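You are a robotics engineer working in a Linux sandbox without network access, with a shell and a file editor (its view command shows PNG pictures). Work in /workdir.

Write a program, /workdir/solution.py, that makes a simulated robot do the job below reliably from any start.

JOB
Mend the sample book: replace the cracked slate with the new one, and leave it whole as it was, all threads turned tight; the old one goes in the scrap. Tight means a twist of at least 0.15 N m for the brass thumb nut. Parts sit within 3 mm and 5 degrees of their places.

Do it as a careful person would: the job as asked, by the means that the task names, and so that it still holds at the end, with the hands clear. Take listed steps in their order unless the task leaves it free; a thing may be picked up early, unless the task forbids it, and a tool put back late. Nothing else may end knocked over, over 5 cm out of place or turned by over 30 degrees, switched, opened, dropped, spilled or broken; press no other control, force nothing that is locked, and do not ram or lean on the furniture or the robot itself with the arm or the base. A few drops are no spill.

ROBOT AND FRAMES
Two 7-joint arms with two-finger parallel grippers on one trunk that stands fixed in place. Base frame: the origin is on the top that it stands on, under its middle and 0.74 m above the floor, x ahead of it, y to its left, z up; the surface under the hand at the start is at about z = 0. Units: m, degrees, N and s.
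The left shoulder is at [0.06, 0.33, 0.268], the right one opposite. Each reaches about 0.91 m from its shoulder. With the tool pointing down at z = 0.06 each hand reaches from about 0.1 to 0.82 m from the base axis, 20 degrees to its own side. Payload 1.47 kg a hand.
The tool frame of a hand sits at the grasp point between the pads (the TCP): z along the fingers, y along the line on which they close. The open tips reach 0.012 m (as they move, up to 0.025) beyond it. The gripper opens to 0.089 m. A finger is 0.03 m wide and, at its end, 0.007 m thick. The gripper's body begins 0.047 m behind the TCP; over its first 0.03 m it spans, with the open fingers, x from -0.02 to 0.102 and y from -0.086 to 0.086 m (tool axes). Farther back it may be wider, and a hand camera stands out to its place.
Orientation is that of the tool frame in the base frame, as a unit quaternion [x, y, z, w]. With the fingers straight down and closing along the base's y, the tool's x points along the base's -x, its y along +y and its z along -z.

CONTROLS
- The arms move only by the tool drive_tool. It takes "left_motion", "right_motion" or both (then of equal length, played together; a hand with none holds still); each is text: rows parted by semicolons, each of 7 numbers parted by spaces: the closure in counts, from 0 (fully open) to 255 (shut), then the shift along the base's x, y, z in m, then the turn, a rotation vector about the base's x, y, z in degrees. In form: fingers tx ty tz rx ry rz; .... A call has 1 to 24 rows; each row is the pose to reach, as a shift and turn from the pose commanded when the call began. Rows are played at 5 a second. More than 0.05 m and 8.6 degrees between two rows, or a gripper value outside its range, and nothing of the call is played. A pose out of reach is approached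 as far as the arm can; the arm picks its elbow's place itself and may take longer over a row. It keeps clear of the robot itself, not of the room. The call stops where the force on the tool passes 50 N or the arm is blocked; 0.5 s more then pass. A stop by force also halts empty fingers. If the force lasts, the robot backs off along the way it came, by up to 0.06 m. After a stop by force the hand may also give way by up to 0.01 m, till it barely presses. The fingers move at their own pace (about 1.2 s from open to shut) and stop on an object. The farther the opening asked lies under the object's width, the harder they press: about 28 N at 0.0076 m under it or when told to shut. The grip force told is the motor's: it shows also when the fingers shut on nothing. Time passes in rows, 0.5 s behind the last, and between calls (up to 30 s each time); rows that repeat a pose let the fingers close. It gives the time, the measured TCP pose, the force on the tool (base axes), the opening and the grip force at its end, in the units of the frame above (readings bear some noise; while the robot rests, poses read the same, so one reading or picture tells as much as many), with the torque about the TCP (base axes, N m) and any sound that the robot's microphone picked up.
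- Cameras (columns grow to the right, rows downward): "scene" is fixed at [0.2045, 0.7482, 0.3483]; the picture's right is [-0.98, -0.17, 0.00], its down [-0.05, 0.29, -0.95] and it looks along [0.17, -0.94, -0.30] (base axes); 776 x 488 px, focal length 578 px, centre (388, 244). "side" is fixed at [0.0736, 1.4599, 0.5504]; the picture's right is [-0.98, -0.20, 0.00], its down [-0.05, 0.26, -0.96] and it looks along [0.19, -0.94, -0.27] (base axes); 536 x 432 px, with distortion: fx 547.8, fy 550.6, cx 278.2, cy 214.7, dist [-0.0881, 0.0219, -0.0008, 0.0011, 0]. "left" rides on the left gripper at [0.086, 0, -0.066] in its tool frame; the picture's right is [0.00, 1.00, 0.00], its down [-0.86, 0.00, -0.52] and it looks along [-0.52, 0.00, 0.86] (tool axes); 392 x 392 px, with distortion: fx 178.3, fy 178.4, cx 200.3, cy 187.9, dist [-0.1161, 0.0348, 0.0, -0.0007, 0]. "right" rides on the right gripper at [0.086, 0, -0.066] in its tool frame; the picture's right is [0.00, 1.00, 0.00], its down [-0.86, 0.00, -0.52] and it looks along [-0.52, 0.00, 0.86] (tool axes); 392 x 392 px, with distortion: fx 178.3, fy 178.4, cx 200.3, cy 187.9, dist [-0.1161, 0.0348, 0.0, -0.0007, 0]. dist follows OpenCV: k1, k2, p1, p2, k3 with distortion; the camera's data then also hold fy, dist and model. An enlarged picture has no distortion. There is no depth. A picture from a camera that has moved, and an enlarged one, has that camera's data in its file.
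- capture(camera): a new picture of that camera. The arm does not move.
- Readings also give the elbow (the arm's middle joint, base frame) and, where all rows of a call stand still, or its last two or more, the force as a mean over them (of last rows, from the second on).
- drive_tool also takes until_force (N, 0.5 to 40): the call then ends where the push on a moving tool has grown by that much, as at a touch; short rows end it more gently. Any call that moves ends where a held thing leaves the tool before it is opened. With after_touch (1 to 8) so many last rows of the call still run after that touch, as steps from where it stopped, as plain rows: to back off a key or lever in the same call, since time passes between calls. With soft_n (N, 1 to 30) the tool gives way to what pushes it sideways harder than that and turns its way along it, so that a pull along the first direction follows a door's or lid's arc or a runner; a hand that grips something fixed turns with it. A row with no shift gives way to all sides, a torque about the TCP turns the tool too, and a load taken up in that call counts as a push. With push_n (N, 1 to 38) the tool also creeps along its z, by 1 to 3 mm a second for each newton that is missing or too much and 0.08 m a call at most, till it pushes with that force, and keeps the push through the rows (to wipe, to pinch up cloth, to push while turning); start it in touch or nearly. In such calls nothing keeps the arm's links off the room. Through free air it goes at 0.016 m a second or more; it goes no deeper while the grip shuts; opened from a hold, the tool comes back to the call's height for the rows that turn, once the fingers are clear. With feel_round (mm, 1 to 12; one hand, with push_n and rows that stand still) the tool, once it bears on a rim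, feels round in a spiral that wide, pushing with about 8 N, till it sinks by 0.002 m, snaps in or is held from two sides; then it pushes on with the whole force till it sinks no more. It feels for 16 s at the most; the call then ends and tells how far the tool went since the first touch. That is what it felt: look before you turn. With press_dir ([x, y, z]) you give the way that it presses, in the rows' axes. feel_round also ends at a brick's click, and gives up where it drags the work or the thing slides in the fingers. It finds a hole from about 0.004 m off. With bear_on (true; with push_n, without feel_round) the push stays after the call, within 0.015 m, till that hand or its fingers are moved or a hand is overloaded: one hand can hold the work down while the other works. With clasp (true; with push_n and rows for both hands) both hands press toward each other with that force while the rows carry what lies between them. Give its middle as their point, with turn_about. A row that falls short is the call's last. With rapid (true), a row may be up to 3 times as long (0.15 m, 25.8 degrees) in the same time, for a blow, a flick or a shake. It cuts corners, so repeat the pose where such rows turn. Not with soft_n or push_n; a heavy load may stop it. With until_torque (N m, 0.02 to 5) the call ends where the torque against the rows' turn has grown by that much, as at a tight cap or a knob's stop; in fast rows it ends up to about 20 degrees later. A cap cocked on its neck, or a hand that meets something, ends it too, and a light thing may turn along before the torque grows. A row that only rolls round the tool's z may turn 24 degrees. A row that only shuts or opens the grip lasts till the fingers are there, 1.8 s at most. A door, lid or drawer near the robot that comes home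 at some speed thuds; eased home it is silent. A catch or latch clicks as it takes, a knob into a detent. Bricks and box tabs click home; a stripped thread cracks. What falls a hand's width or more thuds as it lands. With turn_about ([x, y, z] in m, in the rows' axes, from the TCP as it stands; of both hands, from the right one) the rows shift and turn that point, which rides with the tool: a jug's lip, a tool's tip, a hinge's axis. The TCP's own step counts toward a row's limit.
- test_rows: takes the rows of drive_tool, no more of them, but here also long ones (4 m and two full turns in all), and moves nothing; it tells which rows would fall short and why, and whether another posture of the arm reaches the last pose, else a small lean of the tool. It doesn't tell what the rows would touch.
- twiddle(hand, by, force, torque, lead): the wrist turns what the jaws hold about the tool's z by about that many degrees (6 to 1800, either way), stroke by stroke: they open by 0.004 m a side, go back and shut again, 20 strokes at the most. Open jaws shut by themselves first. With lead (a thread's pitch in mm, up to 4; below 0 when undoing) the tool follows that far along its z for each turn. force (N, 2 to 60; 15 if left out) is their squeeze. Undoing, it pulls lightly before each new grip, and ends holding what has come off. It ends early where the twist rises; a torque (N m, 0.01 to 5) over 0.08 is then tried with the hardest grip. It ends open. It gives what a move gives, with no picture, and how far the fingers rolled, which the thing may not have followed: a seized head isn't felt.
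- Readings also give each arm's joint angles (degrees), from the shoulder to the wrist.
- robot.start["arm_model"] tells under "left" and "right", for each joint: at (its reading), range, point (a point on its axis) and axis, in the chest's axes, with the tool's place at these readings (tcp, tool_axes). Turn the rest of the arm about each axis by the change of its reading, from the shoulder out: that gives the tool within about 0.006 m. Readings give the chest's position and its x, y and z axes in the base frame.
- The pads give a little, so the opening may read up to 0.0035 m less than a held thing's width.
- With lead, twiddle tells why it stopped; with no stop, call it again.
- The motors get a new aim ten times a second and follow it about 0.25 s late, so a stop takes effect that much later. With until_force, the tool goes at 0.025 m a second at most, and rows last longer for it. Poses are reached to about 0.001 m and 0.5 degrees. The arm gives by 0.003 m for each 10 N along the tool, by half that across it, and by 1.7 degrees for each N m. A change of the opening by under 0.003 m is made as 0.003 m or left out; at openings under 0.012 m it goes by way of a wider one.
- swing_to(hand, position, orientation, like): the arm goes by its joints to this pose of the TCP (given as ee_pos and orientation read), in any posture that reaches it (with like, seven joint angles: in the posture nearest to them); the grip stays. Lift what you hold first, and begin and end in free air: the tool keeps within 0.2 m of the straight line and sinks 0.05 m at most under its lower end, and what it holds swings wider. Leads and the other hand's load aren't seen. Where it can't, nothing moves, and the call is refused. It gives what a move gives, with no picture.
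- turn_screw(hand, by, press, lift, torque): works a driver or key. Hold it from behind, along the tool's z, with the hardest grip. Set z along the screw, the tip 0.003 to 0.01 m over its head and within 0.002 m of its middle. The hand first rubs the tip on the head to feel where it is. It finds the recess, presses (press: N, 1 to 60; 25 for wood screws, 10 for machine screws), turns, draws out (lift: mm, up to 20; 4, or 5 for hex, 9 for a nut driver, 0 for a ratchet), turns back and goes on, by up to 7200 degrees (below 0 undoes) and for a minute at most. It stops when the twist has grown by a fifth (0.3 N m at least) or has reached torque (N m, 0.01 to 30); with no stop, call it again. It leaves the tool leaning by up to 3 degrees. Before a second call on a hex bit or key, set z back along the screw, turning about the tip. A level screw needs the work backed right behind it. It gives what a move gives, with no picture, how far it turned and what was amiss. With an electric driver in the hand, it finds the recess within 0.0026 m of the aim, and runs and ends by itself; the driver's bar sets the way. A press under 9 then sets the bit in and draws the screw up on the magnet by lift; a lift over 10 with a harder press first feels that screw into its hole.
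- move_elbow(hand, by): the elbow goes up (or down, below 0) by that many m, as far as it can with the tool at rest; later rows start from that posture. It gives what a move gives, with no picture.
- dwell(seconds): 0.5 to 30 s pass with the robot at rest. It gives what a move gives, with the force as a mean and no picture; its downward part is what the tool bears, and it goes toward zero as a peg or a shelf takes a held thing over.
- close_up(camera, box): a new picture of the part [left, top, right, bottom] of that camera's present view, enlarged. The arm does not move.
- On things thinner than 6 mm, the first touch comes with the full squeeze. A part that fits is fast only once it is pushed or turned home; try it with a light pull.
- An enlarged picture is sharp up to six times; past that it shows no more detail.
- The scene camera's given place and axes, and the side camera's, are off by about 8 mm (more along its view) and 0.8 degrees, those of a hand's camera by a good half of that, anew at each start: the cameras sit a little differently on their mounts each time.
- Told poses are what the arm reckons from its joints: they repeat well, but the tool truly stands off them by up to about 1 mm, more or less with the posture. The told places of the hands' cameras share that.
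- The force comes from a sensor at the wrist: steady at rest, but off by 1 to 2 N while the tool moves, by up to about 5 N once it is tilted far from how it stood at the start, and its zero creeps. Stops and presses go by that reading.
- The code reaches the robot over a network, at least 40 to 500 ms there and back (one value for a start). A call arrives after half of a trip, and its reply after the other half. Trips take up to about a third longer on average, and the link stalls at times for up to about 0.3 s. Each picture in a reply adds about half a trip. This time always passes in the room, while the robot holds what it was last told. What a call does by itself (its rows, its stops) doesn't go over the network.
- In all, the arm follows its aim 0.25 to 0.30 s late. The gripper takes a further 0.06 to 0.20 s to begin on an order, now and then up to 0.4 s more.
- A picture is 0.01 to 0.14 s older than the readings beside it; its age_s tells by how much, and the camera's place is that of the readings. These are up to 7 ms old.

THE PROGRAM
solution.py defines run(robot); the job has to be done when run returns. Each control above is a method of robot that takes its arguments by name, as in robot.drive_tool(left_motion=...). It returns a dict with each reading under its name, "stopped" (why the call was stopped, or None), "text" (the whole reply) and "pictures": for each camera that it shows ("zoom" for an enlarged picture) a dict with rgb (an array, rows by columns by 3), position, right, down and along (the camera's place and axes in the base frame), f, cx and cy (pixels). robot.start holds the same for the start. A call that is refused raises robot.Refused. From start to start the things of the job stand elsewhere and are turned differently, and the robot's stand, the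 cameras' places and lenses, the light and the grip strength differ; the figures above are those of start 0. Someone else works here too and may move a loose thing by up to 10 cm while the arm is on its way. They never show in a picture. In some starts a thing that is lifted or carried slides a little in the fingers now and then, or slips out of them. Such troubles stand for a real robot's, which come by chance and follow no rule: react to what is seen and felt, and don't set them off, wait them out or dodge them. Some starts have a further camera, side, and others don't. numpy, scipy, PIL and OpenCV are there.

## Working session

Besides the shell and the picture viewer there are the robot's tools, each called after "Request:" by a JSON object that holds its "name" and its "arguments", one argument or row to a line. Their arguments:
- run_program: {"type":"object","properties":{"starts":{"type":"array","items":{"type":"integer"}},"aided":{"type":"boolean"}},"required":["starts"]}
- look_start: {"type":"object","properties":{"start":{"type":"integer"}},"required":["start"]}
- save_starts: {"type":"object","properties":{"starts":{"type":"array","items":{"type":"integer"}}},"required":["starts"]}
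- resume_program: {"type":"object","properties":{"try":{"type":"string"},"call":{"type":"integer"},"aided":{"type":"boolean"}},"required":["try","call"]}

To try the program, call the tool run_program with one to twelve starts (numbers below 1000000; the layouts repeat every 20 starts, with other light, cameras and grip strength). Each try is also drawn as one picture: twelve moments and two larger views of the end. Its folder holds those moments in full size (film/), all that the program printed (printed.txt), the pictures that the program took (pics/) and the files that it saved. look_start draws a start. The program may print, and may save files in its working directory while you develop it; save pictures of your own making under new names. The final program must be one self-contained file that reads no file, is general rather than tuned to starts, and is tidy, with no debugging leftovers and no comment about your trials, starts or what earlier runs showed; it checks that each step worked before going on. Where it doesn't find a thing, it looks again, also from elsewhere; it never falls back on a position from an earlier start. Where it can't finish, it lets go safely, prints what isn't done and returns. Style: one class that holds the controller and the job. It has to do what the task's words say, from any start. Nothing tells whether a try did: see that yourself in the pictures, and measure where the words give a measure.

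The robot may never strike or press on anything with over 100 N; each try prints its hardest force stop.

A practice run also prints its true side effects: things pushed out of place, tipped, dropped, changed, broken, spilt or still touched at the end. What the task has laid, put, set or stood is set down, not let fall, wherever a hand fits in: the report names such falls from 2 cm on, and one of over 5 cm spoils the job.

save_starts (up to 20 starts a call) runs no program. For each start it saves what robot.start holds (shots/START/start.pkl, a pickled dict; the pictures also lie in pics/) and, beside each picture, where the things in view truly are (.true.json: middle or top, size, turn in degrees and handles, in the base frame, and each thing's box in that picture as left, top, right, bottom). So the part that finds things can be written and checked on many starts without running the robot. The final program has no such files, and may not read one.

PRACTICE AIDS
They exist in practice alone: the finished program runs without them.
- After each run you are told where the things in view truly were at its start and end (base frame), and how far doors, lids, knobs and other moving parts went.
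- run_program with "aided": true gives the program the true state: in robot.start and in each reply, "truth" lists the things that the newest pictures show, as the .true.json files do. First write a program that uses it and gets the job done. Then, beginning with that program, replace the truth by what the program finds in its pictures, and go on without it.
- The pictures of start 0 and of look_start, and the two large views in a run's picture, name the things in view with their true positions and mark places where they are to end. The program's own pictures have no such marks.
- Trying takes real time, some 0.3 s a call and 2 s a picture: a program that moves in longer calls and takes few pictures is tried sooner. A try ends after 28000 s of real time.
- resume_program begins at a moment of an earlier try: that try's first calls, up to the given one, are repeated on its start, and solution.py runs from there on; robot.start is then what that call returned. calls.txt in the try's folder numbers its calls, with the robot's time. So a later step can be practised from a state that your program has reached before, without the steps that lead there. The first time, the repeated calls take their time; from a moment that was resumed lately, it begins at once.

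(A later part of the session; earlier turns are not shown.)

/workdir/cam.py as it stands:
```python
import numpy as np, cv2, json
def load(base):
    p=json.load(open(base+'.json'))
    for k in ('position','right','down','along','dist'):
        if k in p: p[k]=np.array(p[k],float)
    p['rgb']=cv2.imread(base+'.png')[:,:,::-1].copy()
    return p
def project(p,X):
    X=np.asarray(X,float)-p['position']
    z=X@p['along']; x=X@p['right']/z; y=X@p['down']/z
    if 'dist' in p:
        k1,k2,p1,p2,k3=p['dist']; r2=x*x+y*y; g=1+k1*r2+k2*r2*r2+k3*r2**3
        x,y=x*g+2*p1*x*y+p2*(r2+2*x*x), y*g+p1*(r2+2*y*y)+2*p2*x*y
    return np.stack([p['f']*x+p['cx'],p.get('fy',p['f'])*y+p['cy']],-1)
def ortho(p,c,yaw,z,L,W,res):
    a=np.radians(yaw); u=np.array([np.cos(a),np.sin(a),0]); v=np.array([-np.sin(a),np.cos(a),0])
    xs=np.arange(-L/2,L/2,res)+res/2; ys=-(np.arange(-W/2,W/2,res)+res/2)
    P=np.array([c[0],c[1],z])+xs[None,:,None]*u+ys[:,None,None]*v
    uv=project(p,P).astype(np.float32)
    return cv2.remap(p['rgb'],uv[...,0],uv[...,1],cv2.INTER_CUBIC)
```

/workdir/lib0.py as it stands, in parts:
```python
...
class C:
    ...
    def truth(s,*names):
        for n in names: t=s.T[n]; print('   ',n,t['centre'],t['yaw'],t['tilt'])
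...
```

```bash
cd /workdir; cat solution.py | tail -80; cat mont.py; ls runs; ls shots/0 shots/0/pics; cat shots/0/pics/000_scene.true.json
```

```text
import numpy as np, cv2, json, math
from scipy.spatial.transform import Rotation as Rot
np.set_printoptions(precision=4,suppress=True,linewidth=200)
def down(yaw,pitch=0.0):
    a=math.radians(yaw)
    R=np.array([[math.cos(a),math.sin(a),0],[math.sin(a),-math.cos(a),0],[0,0,-1.0]])
    return R@Rot.from_euler('y',pitch,degrees=True).as_matrix()
def cnt(w): return int(round((0.0888-w)/0.000348))
class C:
    def __init__(s,robot):
        s.r=robot; s.last=robot.start; s.g={'left':0,'right':0}
        s.T={t['name']:t for t in robot.start.get('truth',[])}
        s.cmd={h:s.pose(h) for h in s.g}
    def pose(s,h='right'):
        return np.array(s.last[h+'_ee_pos']),Rot.from_quat(s.last[h+'_orientation']).as_matrix()
    def call(s,name,h='right',show=True,**k):
        r=getattr(s.r,name)(**k)
        if 'time_s' in r and h+'_ee_pos' in r: s.last=r
        for t in r.get('truth',[]): s.T[t['name']]=t
        if h+'_ee_pos' in r and (r['stopped'] or name in('twiddle','swing_to')): s.cmd[h]=s.pose(h)
        if show and h+'_ee_pos' in r:
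            ex={a:(b[:75] if a=='stopped' and name=='drive_tool' else b) for a,b in r.items() if not a.startswith(('stopped in','left_','right_','chest','truth','text','pictures','time_s','right joints','left joints')) and b is not None}
            p,R=s.pose(h)
            print(name[:5],r['time_s'],r[h+'_ee_pos'],'yaw %.2f tilt %.2f %.2f'%(math.degrees(math.atan2(R[1,0],R[0,0])),math.degrees(R[2,0]),math.degrees(R[2,1])),'F',r[h+'_wrist_force'],'M',r[h+'_moment'],'w',r[h+'_grip_width'],r[h+'_gripper_force'],'q',[round(x) for x in r[h+'_joint angles']],ex or '')
        return r
    def move(s,p,R=None,h='right',step=0.04,g=None,hold=0,rv=None,show=True,**k):
        p0,R0=s.cmd[h]
        if g is not None: s.g[h]=g
        d=np.array(p)-p0
        if rv is None: rv=np.zeros(3) if R is None else Rot.from_matrix(R@R0.T).as_rotvec(degrees=True)
        rv=np.array(rv,float)
        n=max(1,math.ceil(np.linalg.norm(d)/step),math.ceil(np.linalg.norm(rv)/8.4))
        m=math.ceil((n+hold)/24)
        s.cmd[h]=(np.array(p,float),Rot.from_rotvec(rv,degrees=True).as_matrix()@R0)
        for j in range(m):
            nn=math.ceil(n/m)
            rows=[[s.g[h],*(d/m*min(i+1,nn)/nn),*(rv/m*min(i+1,nn)/nn)] for i in range(nn+(hold if j==m-1 else 0))]
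            txt=';'.join('%d %.5f %.5f %.5f %.3f %.3f %.3f'%tuple(r) for r in rows)
            r=s.call('drive_tool',h,show,**{h+'_motion':txt},**k)
            if r['stopped']: break
        return r
    def grip(s,g,h='right',show=True):
        s.g[h]=g
        return s.call('drive_tool',h,show,**{h+'_motion':'%d 0 0 0 0 0 0'%g})
    def truth(s,*names):
        for n in names: t=s.T[n]; print('   ',n,t['centre'],t['yaw'],t['tilt'])
    def shot(s,cam='right'):
        return s.call('capture',camera=cam)['pictures'][cam]
def run(robot):
    c=C(robot)
    for h in ('left','right'):
        p=c.pose(h)[0]; c.move([p[0],p[1],0.38],h=h,show=False)
    c.call('swing_to',h='left',hand='left',position=[0.26,0.36,0.52],orientation=[float(x) for x in Rot.from_matrix(down(0)).as_quat()],like=[0,-40,0,90,0,110,0])
    c.call('swing_to',hand='right',position=[0.30,-0.33,0.3],orientation=[float(x) for x in Rot.from_matrix(down(64)).as_quat()],like=[0,-20,0,130,0,70,-60])
    r=robot.test_rows(right_motion='0 -0.096 -0.075 -0.275 0 0 0'); print(r['text'])
    c.call('swing_to',hand='right',position=[0.26,-0.36,0.25],orientation=[float(x) for x in Rot.from_matrix(down(64)).as_quat()],like=[0,0,0,140,160,-50,100])
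    c.grip(cnt(0.066),show=False)
    for p in ([0.204,-0.405,0.15],[0.204,-0.405,0.08],[0.204,-0.405,0.026],[0.204,-0.405,0.12],[0.3,-0.33,0.12],[0.343,-0.161,0.14],[0.285,0.05,0.14],[0.285,0.159,0.14],[0.285,0.159,0.06]):
        c.move(p); print(c.last['right_elbow'])
import sys,cv2,numpy as np
def montage(files,cols,out,scale=1.0,labels=None):
    ims=[cv2.imread(f) if isinstance(f,str) else f for f in files]
    ims=[cv2.resize(i,None,fx=scale,fy=scale,interpolation=cv2.INTER_AREA if scale<1 else cv2.INTER_CUBIC) for i in ims]
    h=max(i.shape[0] for i in ims);w=max(i.shape[1] for i in ims)
    rows=(len(ims)+cols-1)//cols
    M=np.zeros((rows*h,cols*w,3),np.uint8)
    for k,i in enumerate(ims):
        r,c=divmod(k,cols); M[r*h:r*h+i.shape[0],c*w:c*w+i.shape[1]]=i
        lab=labels[k] if labels else (files[k].split('/')[-1] if isinstance(files[k],str) else str(k))
        cv2.putText(M,lab,(c*w+4,r*h+14),0,0.5,(0,255,255),1)
    cv2.imwrite(out,M)
if __name__=='__main__':
    montage(sys.argv[4:],int(sys.argv[2]),sys.argv[1],float(sys.argv[3]))
002_start0
003_start0
004_start0
005_start0
006_start0
007_start0
008_start0
009_start0
010_start0
011_start0
012_start0
013_start0
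014_start13
014_start14
014_start18
014_start4
014_start8
014_start9
015_start8
shots/0:
pics
start.pkl

shots/0/pics:
000_left.json
000_left.png
000_left.true.json
000_right.json
000_right.png
000_right.true.json
000_scene.json
000_scene.png
000_scene.true.json
000_side.json
000_side.png
000_side.true.json
{"time_s": 0.0, "things": [{"name": "sample book back", "centre": [0.387, -0.143, 0.039], "size": [0.2, 0.08, 0.078], "yaw": -132.0, "tilt": 0, "foot_top_z": [0.0, 0.078], "box": [311, 230, 435, 294]}, {"name": "cork sample", "centre": [0.387, -0.143, 0.021], "size": [0.17, 0.05, 0.01], "yaw": -132.0, "tilt": 0, "foot_top_z": [0.016, 0.026], "box": [323, 253, 423, 281]}, {"name": "brick sample", "centre": [0.387, -0.143, 0.031], "size": [0.17, 0.05, 0.01], "yaw": -132.0, "tilt": 0, "foot_top_z": [0.026, 0.036], "box": [323, 248, 423, 275]}, {"name": "new slate", "centre": [0.276, -0.373, 0.005], "size": [0.17, 0.05, 0.01], "yaw": 157.0, "tilt": 0, "foot_top_z": [0.0, 0.01], "box": [413, 224, 494, 248]}, {"name": "oak sample", "centre": [0.387, -0.143, 0.051], "size": [0.17, 0.05, 0.01], "yaw": -132.0, "tilt": 0, "foot_top_z": [0.046, 0.056], "box": [322, 237, 423, 262]}, {"name": "sample book cover", "centre": [0.387, -0.143, 0.061], "size": [0.17, 0.05, 0.01], "yaw": -132.0, "tilt": 0, "foot_top_z": [0.056, 0.066], "box": [322, 225, 423, 256]}, {"name": "brass thumb nut", "centre": [0.427, -0.099, 0.073], "size": [0.03, 0.03, 0.014], "yaw": -132.0, "tilt": 0, "foot_top_z": [0.066, 0.08], "box": [334, 232, 353, 245]}, {"name": "cracked slate", "centre": [0.387, -0.143, 0.041], "size": [0.17, 0.05, 0.01], "yaw": -132.0, "tilt": 0, "foot_top_z": [0.036, 0.046], "box": [322, 242, 423, 268]}, {"name": "scrap", "top": [0.359, 0.162, 0.004], "size": [0.224, 0.109], "yaw": -107.0},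 {"name": "scrap tray", "centre": [0.359, 0.162, 0.013], "size": [0.23, 0.115, 0.026], "yaw": -107.0, "tilt": 0, "foot_top_z": [0.0, 0.026], "box": [246, 303, 429, 430]}, {"name": "sample book leaflet", "centre": [0.656, -0.11, 0.133], "size": [0.42, 0.193, 0.265], "yaw": -104.0, "tilt": 0, "foot_top_z": [0.0, 0.265], "box": [52, 102, 326, 332]}]}
```

```bash
cd /workdir; ls runs/014_start18 runs/014_start18/pics; cat runs/014_start18/calls.txt | cut -c1-220; python3 mont.py v/a.png 4 1 runs/014_start18/pics/*_right.png runs/014_start18/pics/*_zoom.png; python3 -c "
import pickle,json
st=pickle.load(open('shots/0/start.pkl','rb'))
print(st.keys()); print(st['arm_model']); print({k:v for k,v in st['pictures']['right'].items() if k!='rgb'})"
```

```text
runs/014_start18:
calls.txt
film
film.png
pics
printed.txt
solution.py
truth.json

runs/014_start18/pics:
000_left.json
000_left.png
000_right.json
000_right.png
000_scene.json
000_scene.png
000_side.json
000_side.png
009_right.json
009_right.png
011_right.json
011_right.png
014_right.json
014_right.png
016_right.json
016_right.png
019_zoom.json
019_zoom.png
021_zoom.json
021_zoom.png
024_zoom.json
024_zoom.png
026_zoom.json
026_zoom.png
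030_zoom.json
030_zoom.png
036_right.json
036_right.png
1 1.3 s drive_tool
2 2.4 s drive_tool
3 7.0 s drive_tool
4 11.1 s swing_to
5 12.0 s drive_tool
6 13.2 s drive_tool
7 13.4 s capture
8 16.0 s drive_tool
9 16.2 s capture
10 18.7 s drive_tool
11 18.9 s capture
12 22.2 s drive_tool
13 22.4 s capture
14 26.1 s drive_tool
15 26.3 s close_up
16 28.7 s drive_tool
17 28.9 s close_up
18 32.4 s drive_tool
19 32.6 s close_up
20 34.8 s drive_tool
21 35.1 s close_up
22 36.1 s drive_tool
23 37.7 s drive_tool
24 37.9 s close_up
25 39.3 s drive_tool
26 41.5 s drive_tool
27 42.8 s drive_tool
28 44.8 s drive_tool
29 45.0 s capture
30 47.3 s drive_tool
31 48.9 s drive_tool
dict_keys(['stopped', 'text', 'time_s', 'left_ee_pos', 'left_orientation', 'left_wrist_force', 'left_moment', 'left_grip_width', 'left_gripper_force', 'left_joint angles', 'left_elbow', 'right_ee_pos', 'right_orientation', 'right_wrist_force', 'right_moment', 'right_grip_width', 'right_gripper_force', 'right_joint angles', 'right_elbow', 'chest position', 'chest axes', 'pictures', 'arm_model'])
{'left': {'at': [32.55, -6.52, 9.12, 110.86, 1.07, 75.57, -138.64], 'range': [[-175.0, 175.0], [-116.0, 118.0], [-175.0, 175.0], [-3.0, 181.0], [-175.0, 175.0], [-95.0, 178.0], [-175.0, 175.0]], 'point': [[0.06, 0.33, 0.0], [0.06, 0.33, 0.0], [0.032, 0.3479, 0.2911], [0.0709, 0.3132, 0.297], [0.3335, 0.0802, 0.2867], [0.3335, 0.0802, 0.2867], [0.3905, 0.03, 0.1897]], 'axis': [[0.0, 0.0, -1.0], [0.5381, 0.8429, 0.0], [0.0956, -0.0611, -0.9935], [0.664, 0.7475, 0.018], [-0.727, 0.6398, 0.2492], [0.6606, 0.7507, -0.0001], [0.0001, 0.0, 1.0]], 'slides': [False, False, False, False, False, False, False], 'tcp': [0.3905, 0.03, 0.0399], 'tool_axes': [[-1.0, -0.0003, 0.0001], [-0.0003, 1.0, 0.0], [-0.0001, 0.0, -1.0]]}, 'right': {'at':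 [83.11, -51.21, -52.63, 129.1, -38.28, 88.39, -134.99], 'range': [[-175.0, 175.0], [-116.0, 118.0], [-175.0, 175.0], [-3.0, 181.0], [-175.0, 175.0], [-95.0, 178.0], [-175.0, 175.0]], 'point': [[0.06, -0.33, 0.0], [0.06, -0.33, 0.0], [0.0326, -0.5567, 0.1836], [0.0764, -0.5419, 0.2084], [0.3536, -0.3325, 0.2596], [0.3536, -0.3325, 0.2596], [0.4073, -0.2788, 0.1626]], 'axis': [[0.0, 0.0, 1.0], [-0.9928, 0.12, 0.0], [-0.0935, -0.7738, 0.6264], [-0.5428, 0.5671, 0.6195], [0.7067, 0.707, -0.028], [-0.7072, 0.707, 0.0004], [-0.0002, 0.0004, -1.0]], 'slides': [False, False, False, False, False, False, False], 'tcp': [0.4073, -0.2787, 0.0128], 'tool_axes': [[-1.0, -0.0001, 0.0002], [-0.0001, 1.0, 0.0004], [-0.0002, 0.0004, -1.0]]}}
{'position': array([ 0.3206, -0.2789,  0.3476]), 'right': array([1.0e-04, 1.0e+00, 2.1e-03]), 'down': array([ 0.8557, -0.0012,  0.5175]), 'along': array([ 0.5175,  0.0017, -0.8557]), 'f': 178.3, 'cx': 200.3, 'cy': 187.9, 'fy': 178.4, 'dist': array([-0.1161,  0.0348,  0.    , -0.0007,  0.    ]), 'model': 'radial', 'age_s': 0.044}
```

View /workdir/v/a.png

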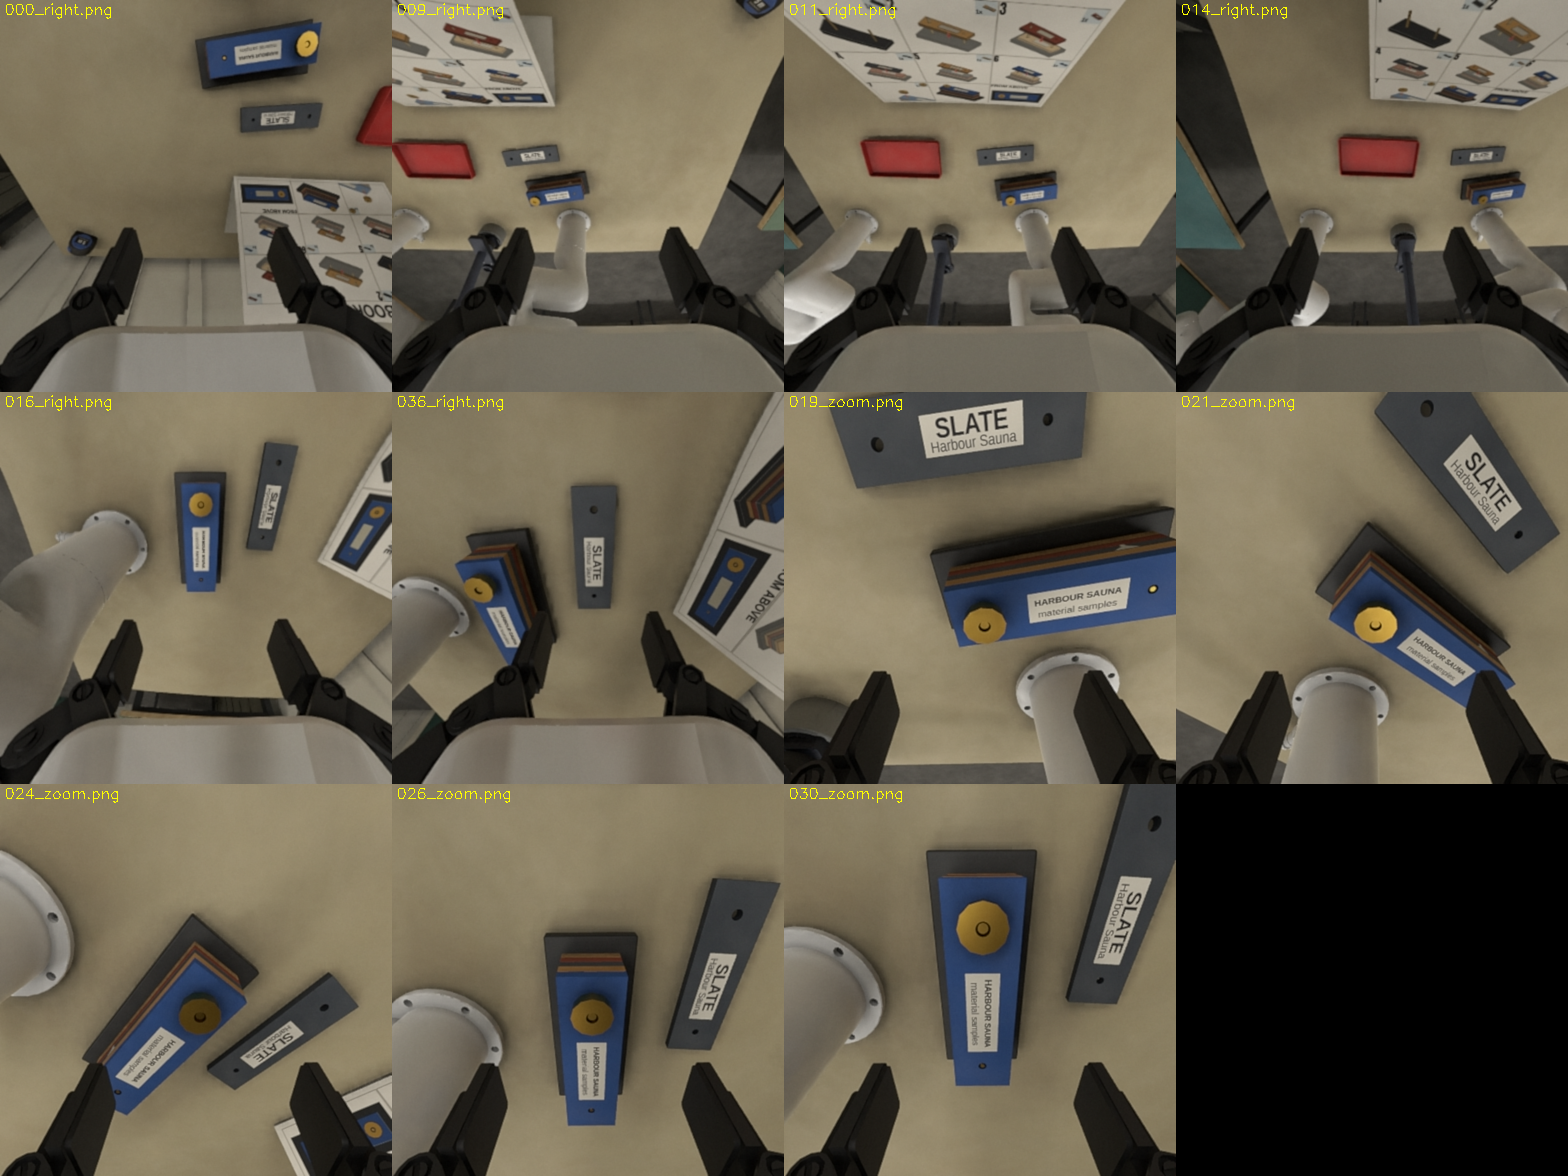

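View /workdir/start0/pics/000_scene.png

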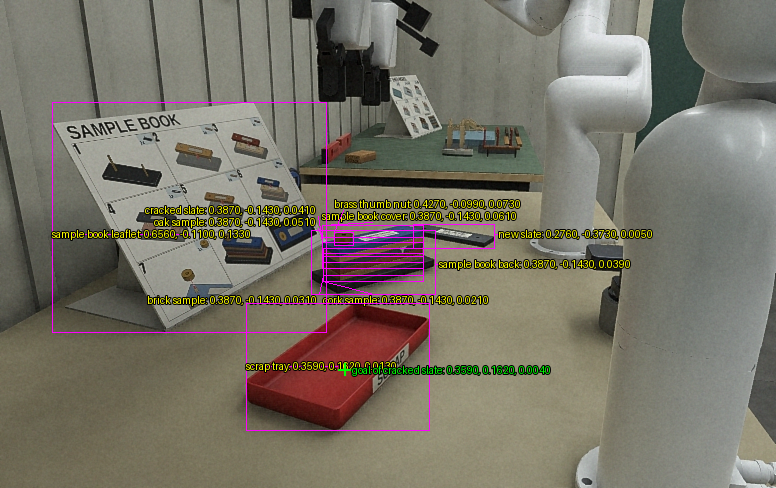

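```bash
cd /workdir; cat runs/014_start18/pics/030_zoom.json; echo; cat runs/014_start18/pics/026_zoom.json; echo;  cat runs/014_start18/pics/016_right.json; echo; sed -n '/^def run/,$p' runs/014_start18/solution.py; head -c 600 runs/014_start18/truth.json; ls runs/010_start0/pics | grep png | tr '\n' ' '
```

```text
{"position": [0.204, -0.202, 0.2166], "right": [0.9876, 0.1572, 0.0025], "down": [0.1333, -0.8457, 0.5168], "along": [0.0833, -0.5101, -0.8561], "f": 243.0, "cx": 195.8, "cy": 223.8, "age_s": 0.039}
{"position": [0.1935, -0.1424, 0.2163], "right": [0.9876, 0.1571, 0.0024], "down": [0.1333, -0.8458, 0.5167], "along": [0.0832, -0.51, -0.8562], "f": 243.0, "cx": 195.8, "cy": 223.8, "age_s": 0.03}
{"position": [0.2031, -0.2015, 0.3163], "right": [0.9876, 0.1569, 0.0071], "down": [0.1308, -0.8466, 0.516], "along": [0.0871, -0.5086, -0.8565], "f": 178.3, "cx": 200.3, "cy": 187.9, "fy": 178.4, "dist": [-0.1161, 0.0348, 0.0, -0.0007, 0], "model": "radial", "age_s": 0.031}
def run(robot):
    c=C(robot); log={}
    for h in ('left','right'):
        p=c.pose(h)[0]; c.move([p[0],p[1],0.38],h=h,show=False)
    c.move([0.28,0.55,0.38],h='left',show=False)
    q=Rot.from_matrix(down(0)).as_quat()
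    c.call('swing_to',hand='right',position=[0.42,-0.40,0.44],orientation=[float(x) for x in q],like=[-10,-20,0,110,0,90,-10])
    st={'yaw':0.0}
    def go(p,yaw,show=False,**k):
        yaw=az(p)+wrap(yaw-az(p)); r=c.move(p,rv=[0,0,yaw-st['yaw']],show=show,**k); st['yaw']=yaw
        if any('reach' in k for k in r) : print('SHORT',p,yaw,[v for k,v in r.items() if 'reach' in k])
        return r
    def fix(): c.move(c.cmd['right'][0],down(st['yaw']),show=False)
    fix()
    for y in (-0.40,-0.15,0.1):
        go([0.42,y,0.44],0,hold=1); c.shot()
    n=np.array(c.T['brass thumb nut']['centre']); b=c.T['sample book back']; B=np.array(b['centre']); y0=b['yaw']+180
    go([B[0],B[1],0.25],y0); c.shot()
    for dy,z in ((-100,0.15),(-50,0.15),(40,0.15),(0,0.15)):
        go([n[0],n[1],z],y0+dy,hold=2); c.call('close_up',camera='right',box=[70,40,330,300])
    go([n[0],n[1],0.115],y0,show=True)
    go([B[0],B[1],0.15],y0,hold=2); c.call('close_up',camera='right',box=[70,40,330,300])
    c.grip(cnt(0.066),show=False)
    go([B[0],B[1],0.065],y0,show=True,step=0.02)
    go([B[0],B[1],0.15],y0)
    t=c.T['new slate']; S=t['centre']; y=t['yaw']+180
    if abs(wrap(y-az(S)))>110: y+=180
    go([S[0],S[1],0.15],y,hold=2); c.shot()
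    go([S[0],S[1],0.026],y,show=True,step=0.02); print('r',math.hypot(S[0]-0.06,S[1]+0.33),'elbow',c.last['right_elbow'])
    go([S[0],S[1],0.15],y)
    json.dump(c.T,open('truth.json','w'))
{"sample book back": {"name": "sample book back", "centre": [0.217, -0.287, 0.039], "size": [0.2, 0.08, 0.078], "yaw": -81.0, "tilt": 0, "foot_top_z": [0.0, 0.078]}, "cork sample": {"name": "cork sample", "centre": [0.217, -0.287, 0.021], "size": [0.17, 0.05, 0.01], "yaw": -81.0, "tilt": 0, "foot_top_z": [0.016, 0.026]}, "brick sample": {"name": "brick sample", "centre": [0.217, -0.287, 0.031], "size": [0.17, 0.05, 0.01], "yaw": -81.0, "tilt": 0, "foot_top_z": [0.026, 0.036]}, "new slate": {"name": "new slate", "centre": [0.323, -0.214, 0.005], "size": [0.17, 0.05, 0.01], "yaw": -85.0, "tilt":057_zoom.png 060_right.png 066_right.png 068_right.png 071_right.png 073_right.png 076_right.png 079_right.png 084_right.png 086_right.png 090_right.png 092_right.png 094_right.png 097_right.png 103_right.png 105_right.png 108_right.png 110_right.png 112_right.png 116_right.png 121_right.png 123_right.png 125_right.png 126_zoom.png 129_right.png 132_right.png 135_right.png 137_right.png 139_right.png 
```

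```bash
cd /workdir; python3 mont.py v/a.png 5 0.8 $(ls runs/010_start0/pics/*.png | tail -n +5 | tail -20)
```

```text
(no output)
```

View /workdir/v/a.png

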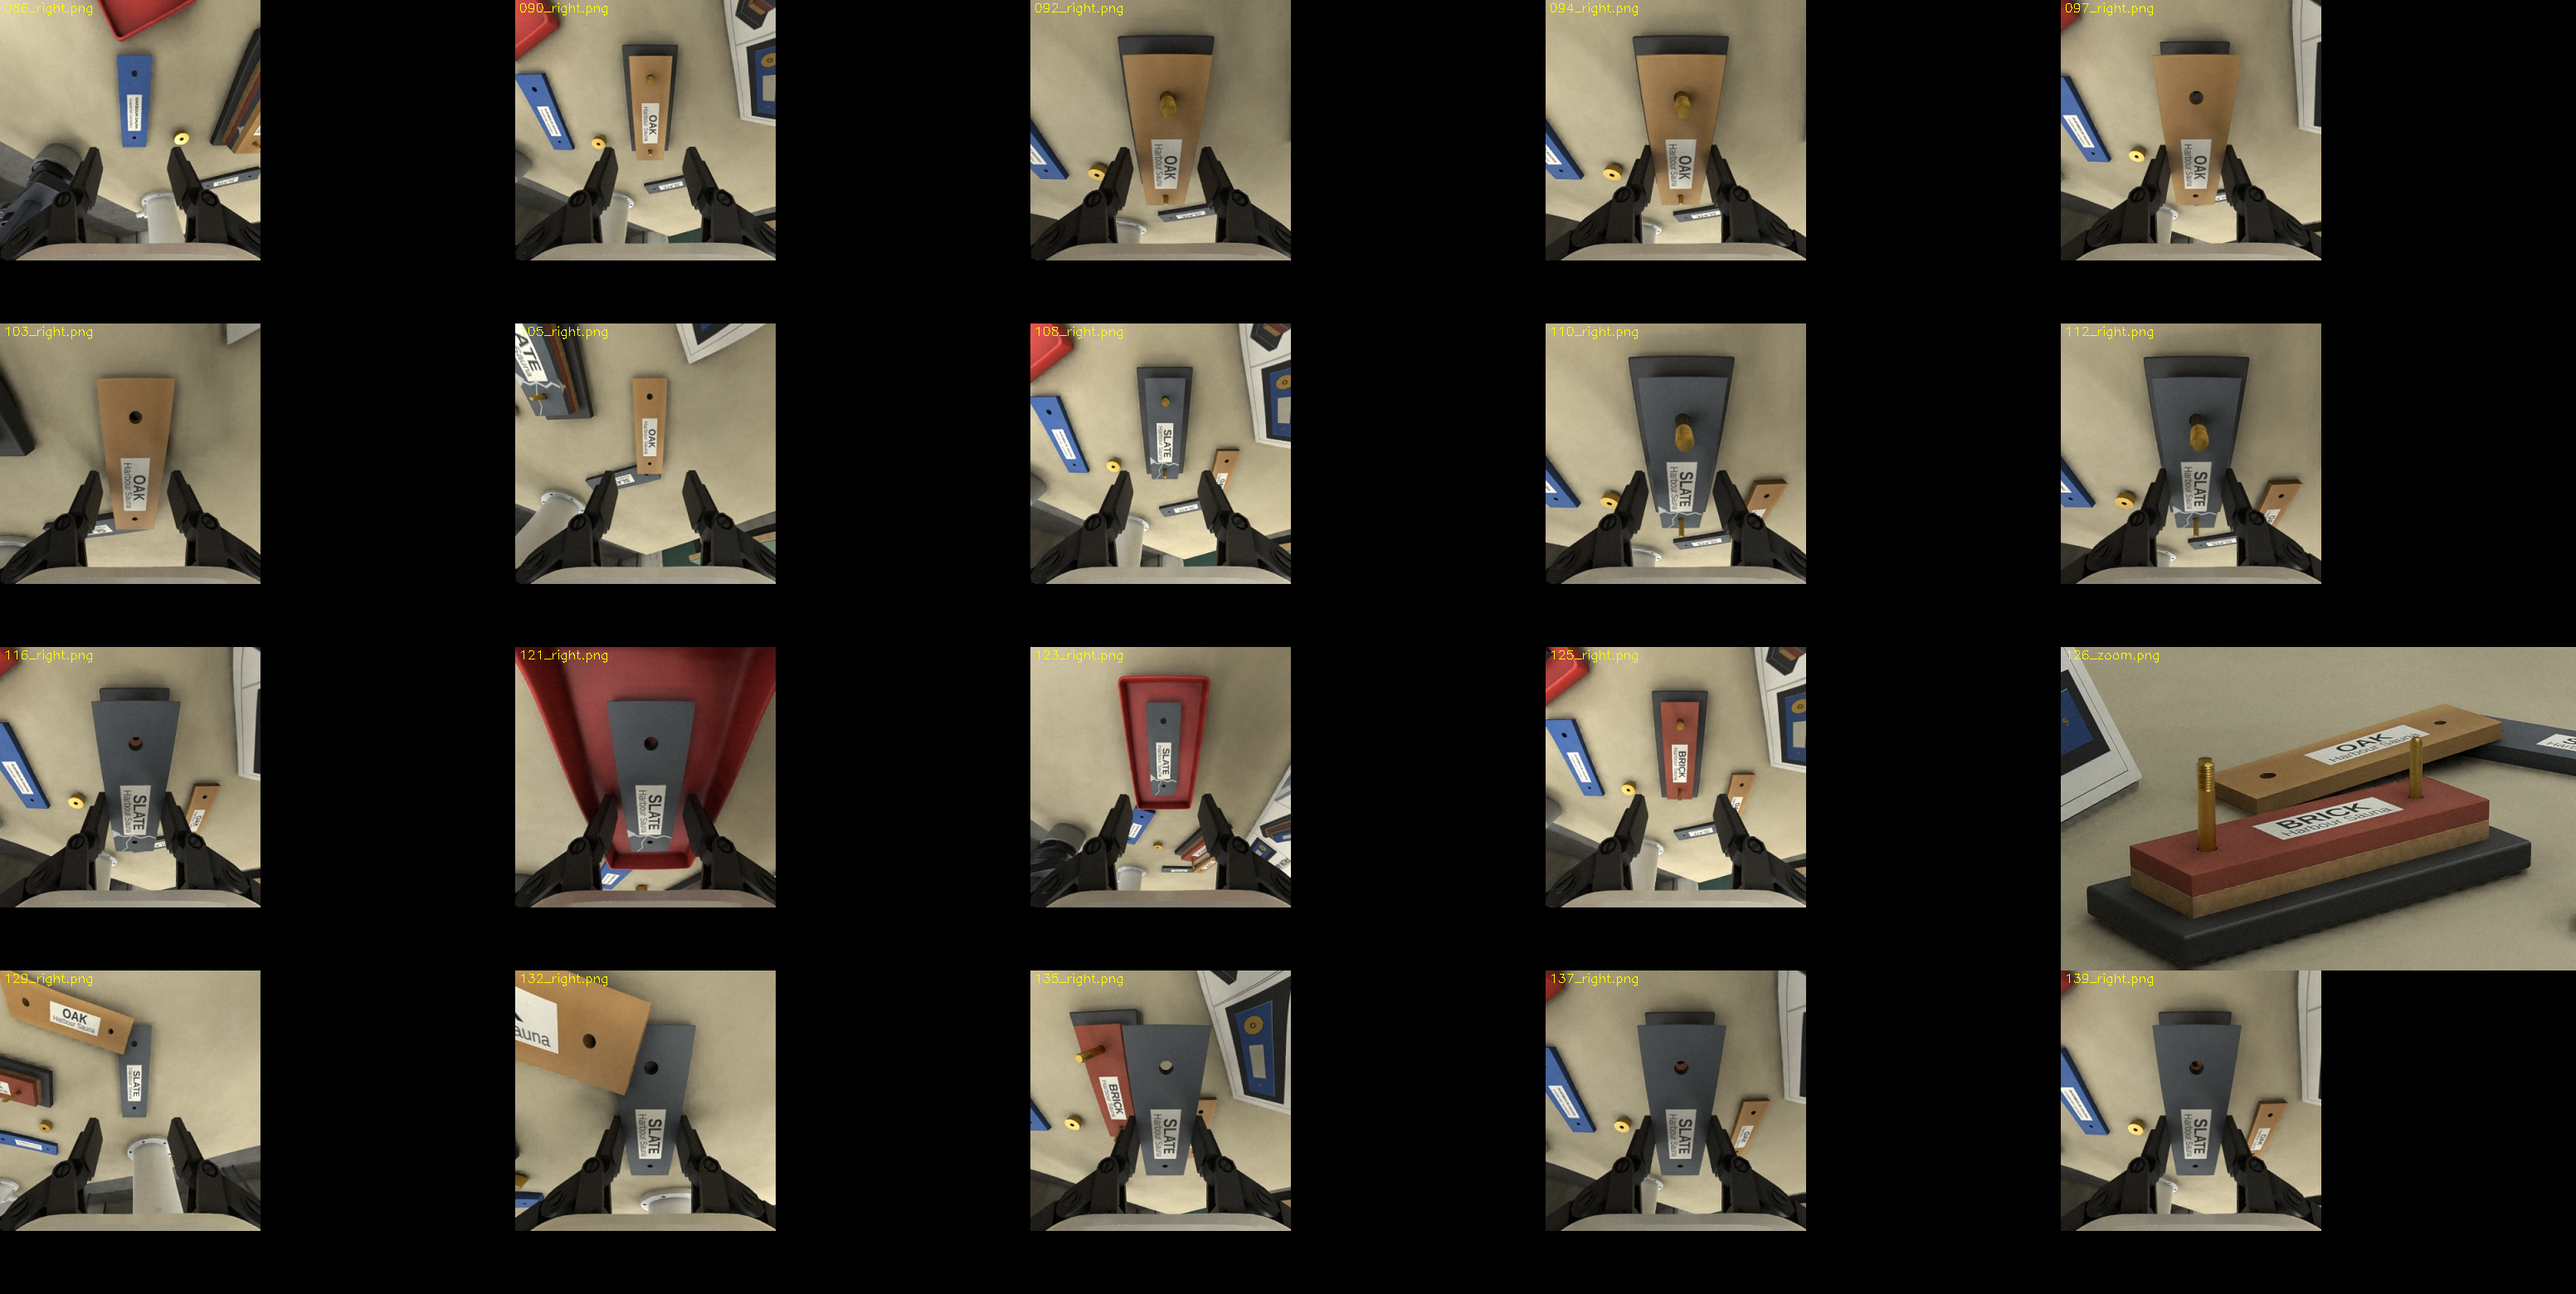

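```bash
cd /workdir; df -h . | tail -1; cat > t2.py <<'E'
import numpy as np,cv2,glob,json
from cam import *
np.set_printoptions(precision=2,suppress=True,linewidth=200)
def feat(rgb):
    L=np.log(cv2.GaussianBlur(rgb.astype(np.float32),(0,0),0.8)+4)
    return np.dstack([L[...,0]-L[...,1],L[...,2]-L[...,1],L[...,1]])
def at(p,F,P):
    uv=project(p,P).round().astype(int); ok=(uv>=0).all(1)&(uv[:,0]<392)&(uv[:,1]<300)
    return np.median(F[uv[ok,1],uv[ok,0]],0) if ok.sum()>len(P)/2 else np.full(3,np.nan)
for s in (4,8,9,13,14,18):
    T=json.load(open(f'runs/014_start{s}/truth.json'))
    ref=None
    for f in sorted(glob.glob(f'runs/014_start{s}/pics/0*_right.png')+glob.glob(f'runs/014_start{s}/pics/0*_zoom.png'))[1:]:
        p=load(f[:-4]); F=feat(p['rgb'])
        if ref is None:
            g=np.mgrid[0.15:0.45:0.01,-0.5:0.2:0.01].reshape(2,-1).T; ref=at(p,F,np.c_[g,np.zeros(len(g))])
        m=np.linalg.norm(F[...,:2]-ref[:2],axis=2)<0.07
        t=np.median(F[m],0)
        def loc(n,xs,ys,z):
            c=T[n]['centre'];a=np.radians(T[n]['yaw']);g=np.array([(x,y) for x in xs for y in ys])
            return at(p,F,np.c_[c[0]+g[:,0]*np.cos(a)-g[:,1]*np.sin(a),c[1]+g[:,0]*np.sin(a)+g[:,1]*np.cos(a),np.full(len(g),z)])-t
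        if f[-12:-9] in('011',) or s in(4,13) or 'zoom' not in f: 
          if s in (4,13,18):print(s,f[-13:-4],t,'slate',loc('new slate',[-.075,-.045,-.04,.07],[-.01,0,.01],.01),'lab',loc('new slate',np.arange(-.02,.03,.005),[-.005,0,.005],.01),'cov',loc('sample book cover',[.05,.055,.07,-.035],[-.01,0,.01],.066),'nut',loc('brass thumb nut',[-.007,.007],[-.007,.007],.08))
for n in (66,73,86,90,103,105,110,121,123,125,129,135):
    p=load(f'runs/010_start0/pics/{n:03d}_right'); F=feat(p['rgb'])
    if n==66: ref=np.median(F[:200].reshape(-1,3),0)
    m=np.linalg.norm(F[...,:2]-ref[:2],axis=2)<0.07; t=np.median(F[m],0)
    print(n,t,m.mean().round(2),np.percentile(F[m][:,2],[5,95])-t[2],'centre body',np.median(F[92:100,195:208].reshape(-1,3),0)-t)
E
python3 t2.py
```

```text
/dev/vda        252G  1.6G   80G   2% /
4 009_right [ 0.1  -0.22  4.74] slate [-0.1   0.24 -0.51] lab [-0.05  0.16  0.17] cov [-0.25  0.54 -0.44] nut [ 0.04 -0.09 -0.  ]
4 011_right [ 0.1  -0.22  4.84] slate [-0.11  0.23 -0.51] lab [-0.05  0.15  0.17] cov [-0.3   0.57 -0.46] nut [ 0.08 -0.2   0.01]
4 014_right [ 0.1  -0.22  4.78] slate [-0.1   0.23 -0.49] lab [-0.06  0.15  0.14] cov [-0.33  0.59 -0.49] nut [ 0.06 -0.11 -0.02]
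4 016_right [ 0.1  -0.22  4.77] slate [-0.11  0.25 -0.68] lab [-0.05  0.15  0.04] cov [-0.39  0.64 -0.48] nut [ 0.14 -0.52 -0.09]
4 /019_zoom [ 0.1  -0.22  4.86] slate [nan nan nan] lab [nan nan nan] cov [-0.37  0.62 -0.44] nut [ 0.14 -0.47 -0.14]
4 /021_zoom [ 0.1  -0.22  4.92] slate [nan nan nan] lab [nan nan nan] cov [-0.1   0.3  -1.22] nut [ 0.12 -0.56  0.09]
4 /024_zoom [ 0.1  -0.22  4.86] slate [nan nan nan] lab [nan nan nan] cov [nan nan nan] nut [ 0.18 -0.61 -0.83]
4 /026_zoom [ 0.1  -0.22  4.88] slate [-0.11  0.25 -0.64] lab [nan nan nan] cov [nan nan nan] nut [ 0.15 -0.6  -0.15]
4 /030_zoom [ 0.1  -0.22  4.9 ] slate [-0.1   0.26 -0.63] lab [-0.05  0.14  0.19] cov [-0.38  0.64 -0.57] nut [ 0.15 -0.6  -0.17]
4 036_right [ 0.1  -0.22  4.78] slate [-0.11  0.25 -0.56] lab [-0.05  0.15  0.28] cov [-0.33  0.62 -0.34] nut [nan nan nan]
13 009_right [ 0.11 -0.28  4.9 ] slate [-0.1   0.24 -0.48] lab [-0.06  0.17  0.23] cov [-0.35  0.62 -0.61] nut [-0.01 -0.08 -0.69]
13 011_right [ 0.11 -0.28  4.95] slate [-0.1   0.24 -0.43] lab [-0.06  0.16  0.24] cov [-0.35  0.61 -0.54] nut [ 0.07 -0.23 -0.09]
13 014_right [ 0.11 -0.29  4.71] slate [-0.11  0.24 -0.25] lab [nan nan nan] cov [-0.33  0.6  -0.33] nut [ 0.09 -0.28  0.  ]
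13 016_right [ 0.11 -0.28  4.91] slate [-0.1   0.23 -0.38] lab [-0.06  0.16  0.21] cov [-0.34  0.61 -0.51] nut [ 0.1  -0.33 -0.16]
13 /019_zoom [ 0.11 -0.29  4.85] slate [nan nan nan] lab [nan nan nan] cov [-0.38  0.64 -0.39] nut [ 0.12 -0.49 -0.03]
13 /021_zoom [ 0.11 -0.29  4.82] slate [nan nan nan] lab [nan nan nan] cov [-0.34  0.61 -0.56] nut [ 0.13 -0.59  0.13]
13 /024_zoom [ 0.11 -0.29  4.9 ] slate [nan nan nan] lab [nan nan nan] cov [nan nan nan] nut [ 0.16 -0.63 -0.48]
13 /026_zoom [ 0.11 -0.29  4.9 ] slate [nan nan nan] lab [nan nan nan] cov [nan nan nan] nut [-0.01 -0.29  0.5 ]
13 /030_zoom [ 0.11 -0.29  4.94] slate [nan nan nan] lab [nan nan nan] cov [-0.35  0.62 -0.51] nut [ 0.05 -0.18 -0.75]
13 037_right [ 0.11 -0.29  4.99] slate [-0.1   0.24 -0.93] lab [-0.05  0.15  0.03] cov [nan nan nan] nut [nan nan nan]
18 009_right [ 0.09 -0.23  4.9 ] slate [-0.1   0.24 -0.49] lab [-0.05  0.16  0.13] cov [-0.35  0.61 -0.51] nut [ 0.09 -0.26 -0.11]
18 011_right [ 0.09 -0.23  4.88] slate [-0.1   0.24 -0.49] lab [-0.05  0.16  0.11] cov [-0.34  0.61 -0.5 ] nut [ 0.11 -0.32 -0.09]
18 014_right [ 0.09 -0.24  4.71] slate [-0.1   0.24 -0.45] lab [-0.05  0.16  0.18] cov [-0.32  0.6  -0.39] nut [ 0.12 -0.28 -0.26]
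18 016_right [ 0.09 -0.24  4.85] slate [-0.11  0.24 -0.67] lab [-0.05  0.15  0.09] cov [-0.37  0.63 -0.52] nut [ 0.12 -0.43 -0.29]
18 036_right [ 0.09 -0.23  4.72] slate [-0.11  0.25 -0.51] lab [-0.05  0.15  0.27] cov [-0.25  0.51 -0.48] nut [ 0.13 -0.47 -0.14]
66 [ 0.06 -0.21  4.95] 0.84 [-1.54  0.22] centre body [ 0.   -0.02 -0.01]
73 [ 0.06 -0.21  5.05] 0.63 [-0.65  0.18] centre body [-0.43  0.64 -0.66]
86 [ 0.06 -0.2   5.1 ] 0.62 [-1.42  0.21] centre body [-0.43  0.65 -0.58]
90 [ 0.06 -0.21  5.06] 0.61 [-1.23  0.2 ] centre body [ 0.2  -0.23 -0.3 ]
103 [ 0.06 -0.22  4.92] 0.73 [-1.41  0.27] centre body [ 0.2  -0.22 -0.26]
105 [ 0.06 -0.21  5.06] 0.64 [-1.21  0.19] centre body [ 0.21 -0.25 -0.27]
110 [ 0.06 -0.21  5.02] 0.62 [-0.95  0.24] centre body [-0.11  0.23 -0.59]
121 [ 0.06 -0.19  5.04] 0.27 [-1.73  0.17] centre body [-0.11  0.21 -0.64]
123 [ 0.06 -0.2   4.94] 0.64 [-1.43  0.33] centre body [-0.1   0.23 -0.46]
125 [ 0.06 -0.2   5.17] 0.58 [-1.18  0.19] centre body [ 0.53 -0.04 -0.79]
129 [ 0.06 -0.2   5.14] 0.69 [-1.52  0.15] centre body [-0.09  0.21 -0.85]
135 [ 0.06 -0.2   5.12] 0.45 [-1.55  0.17] centre body [-0.11  0.21 -0.73]
```

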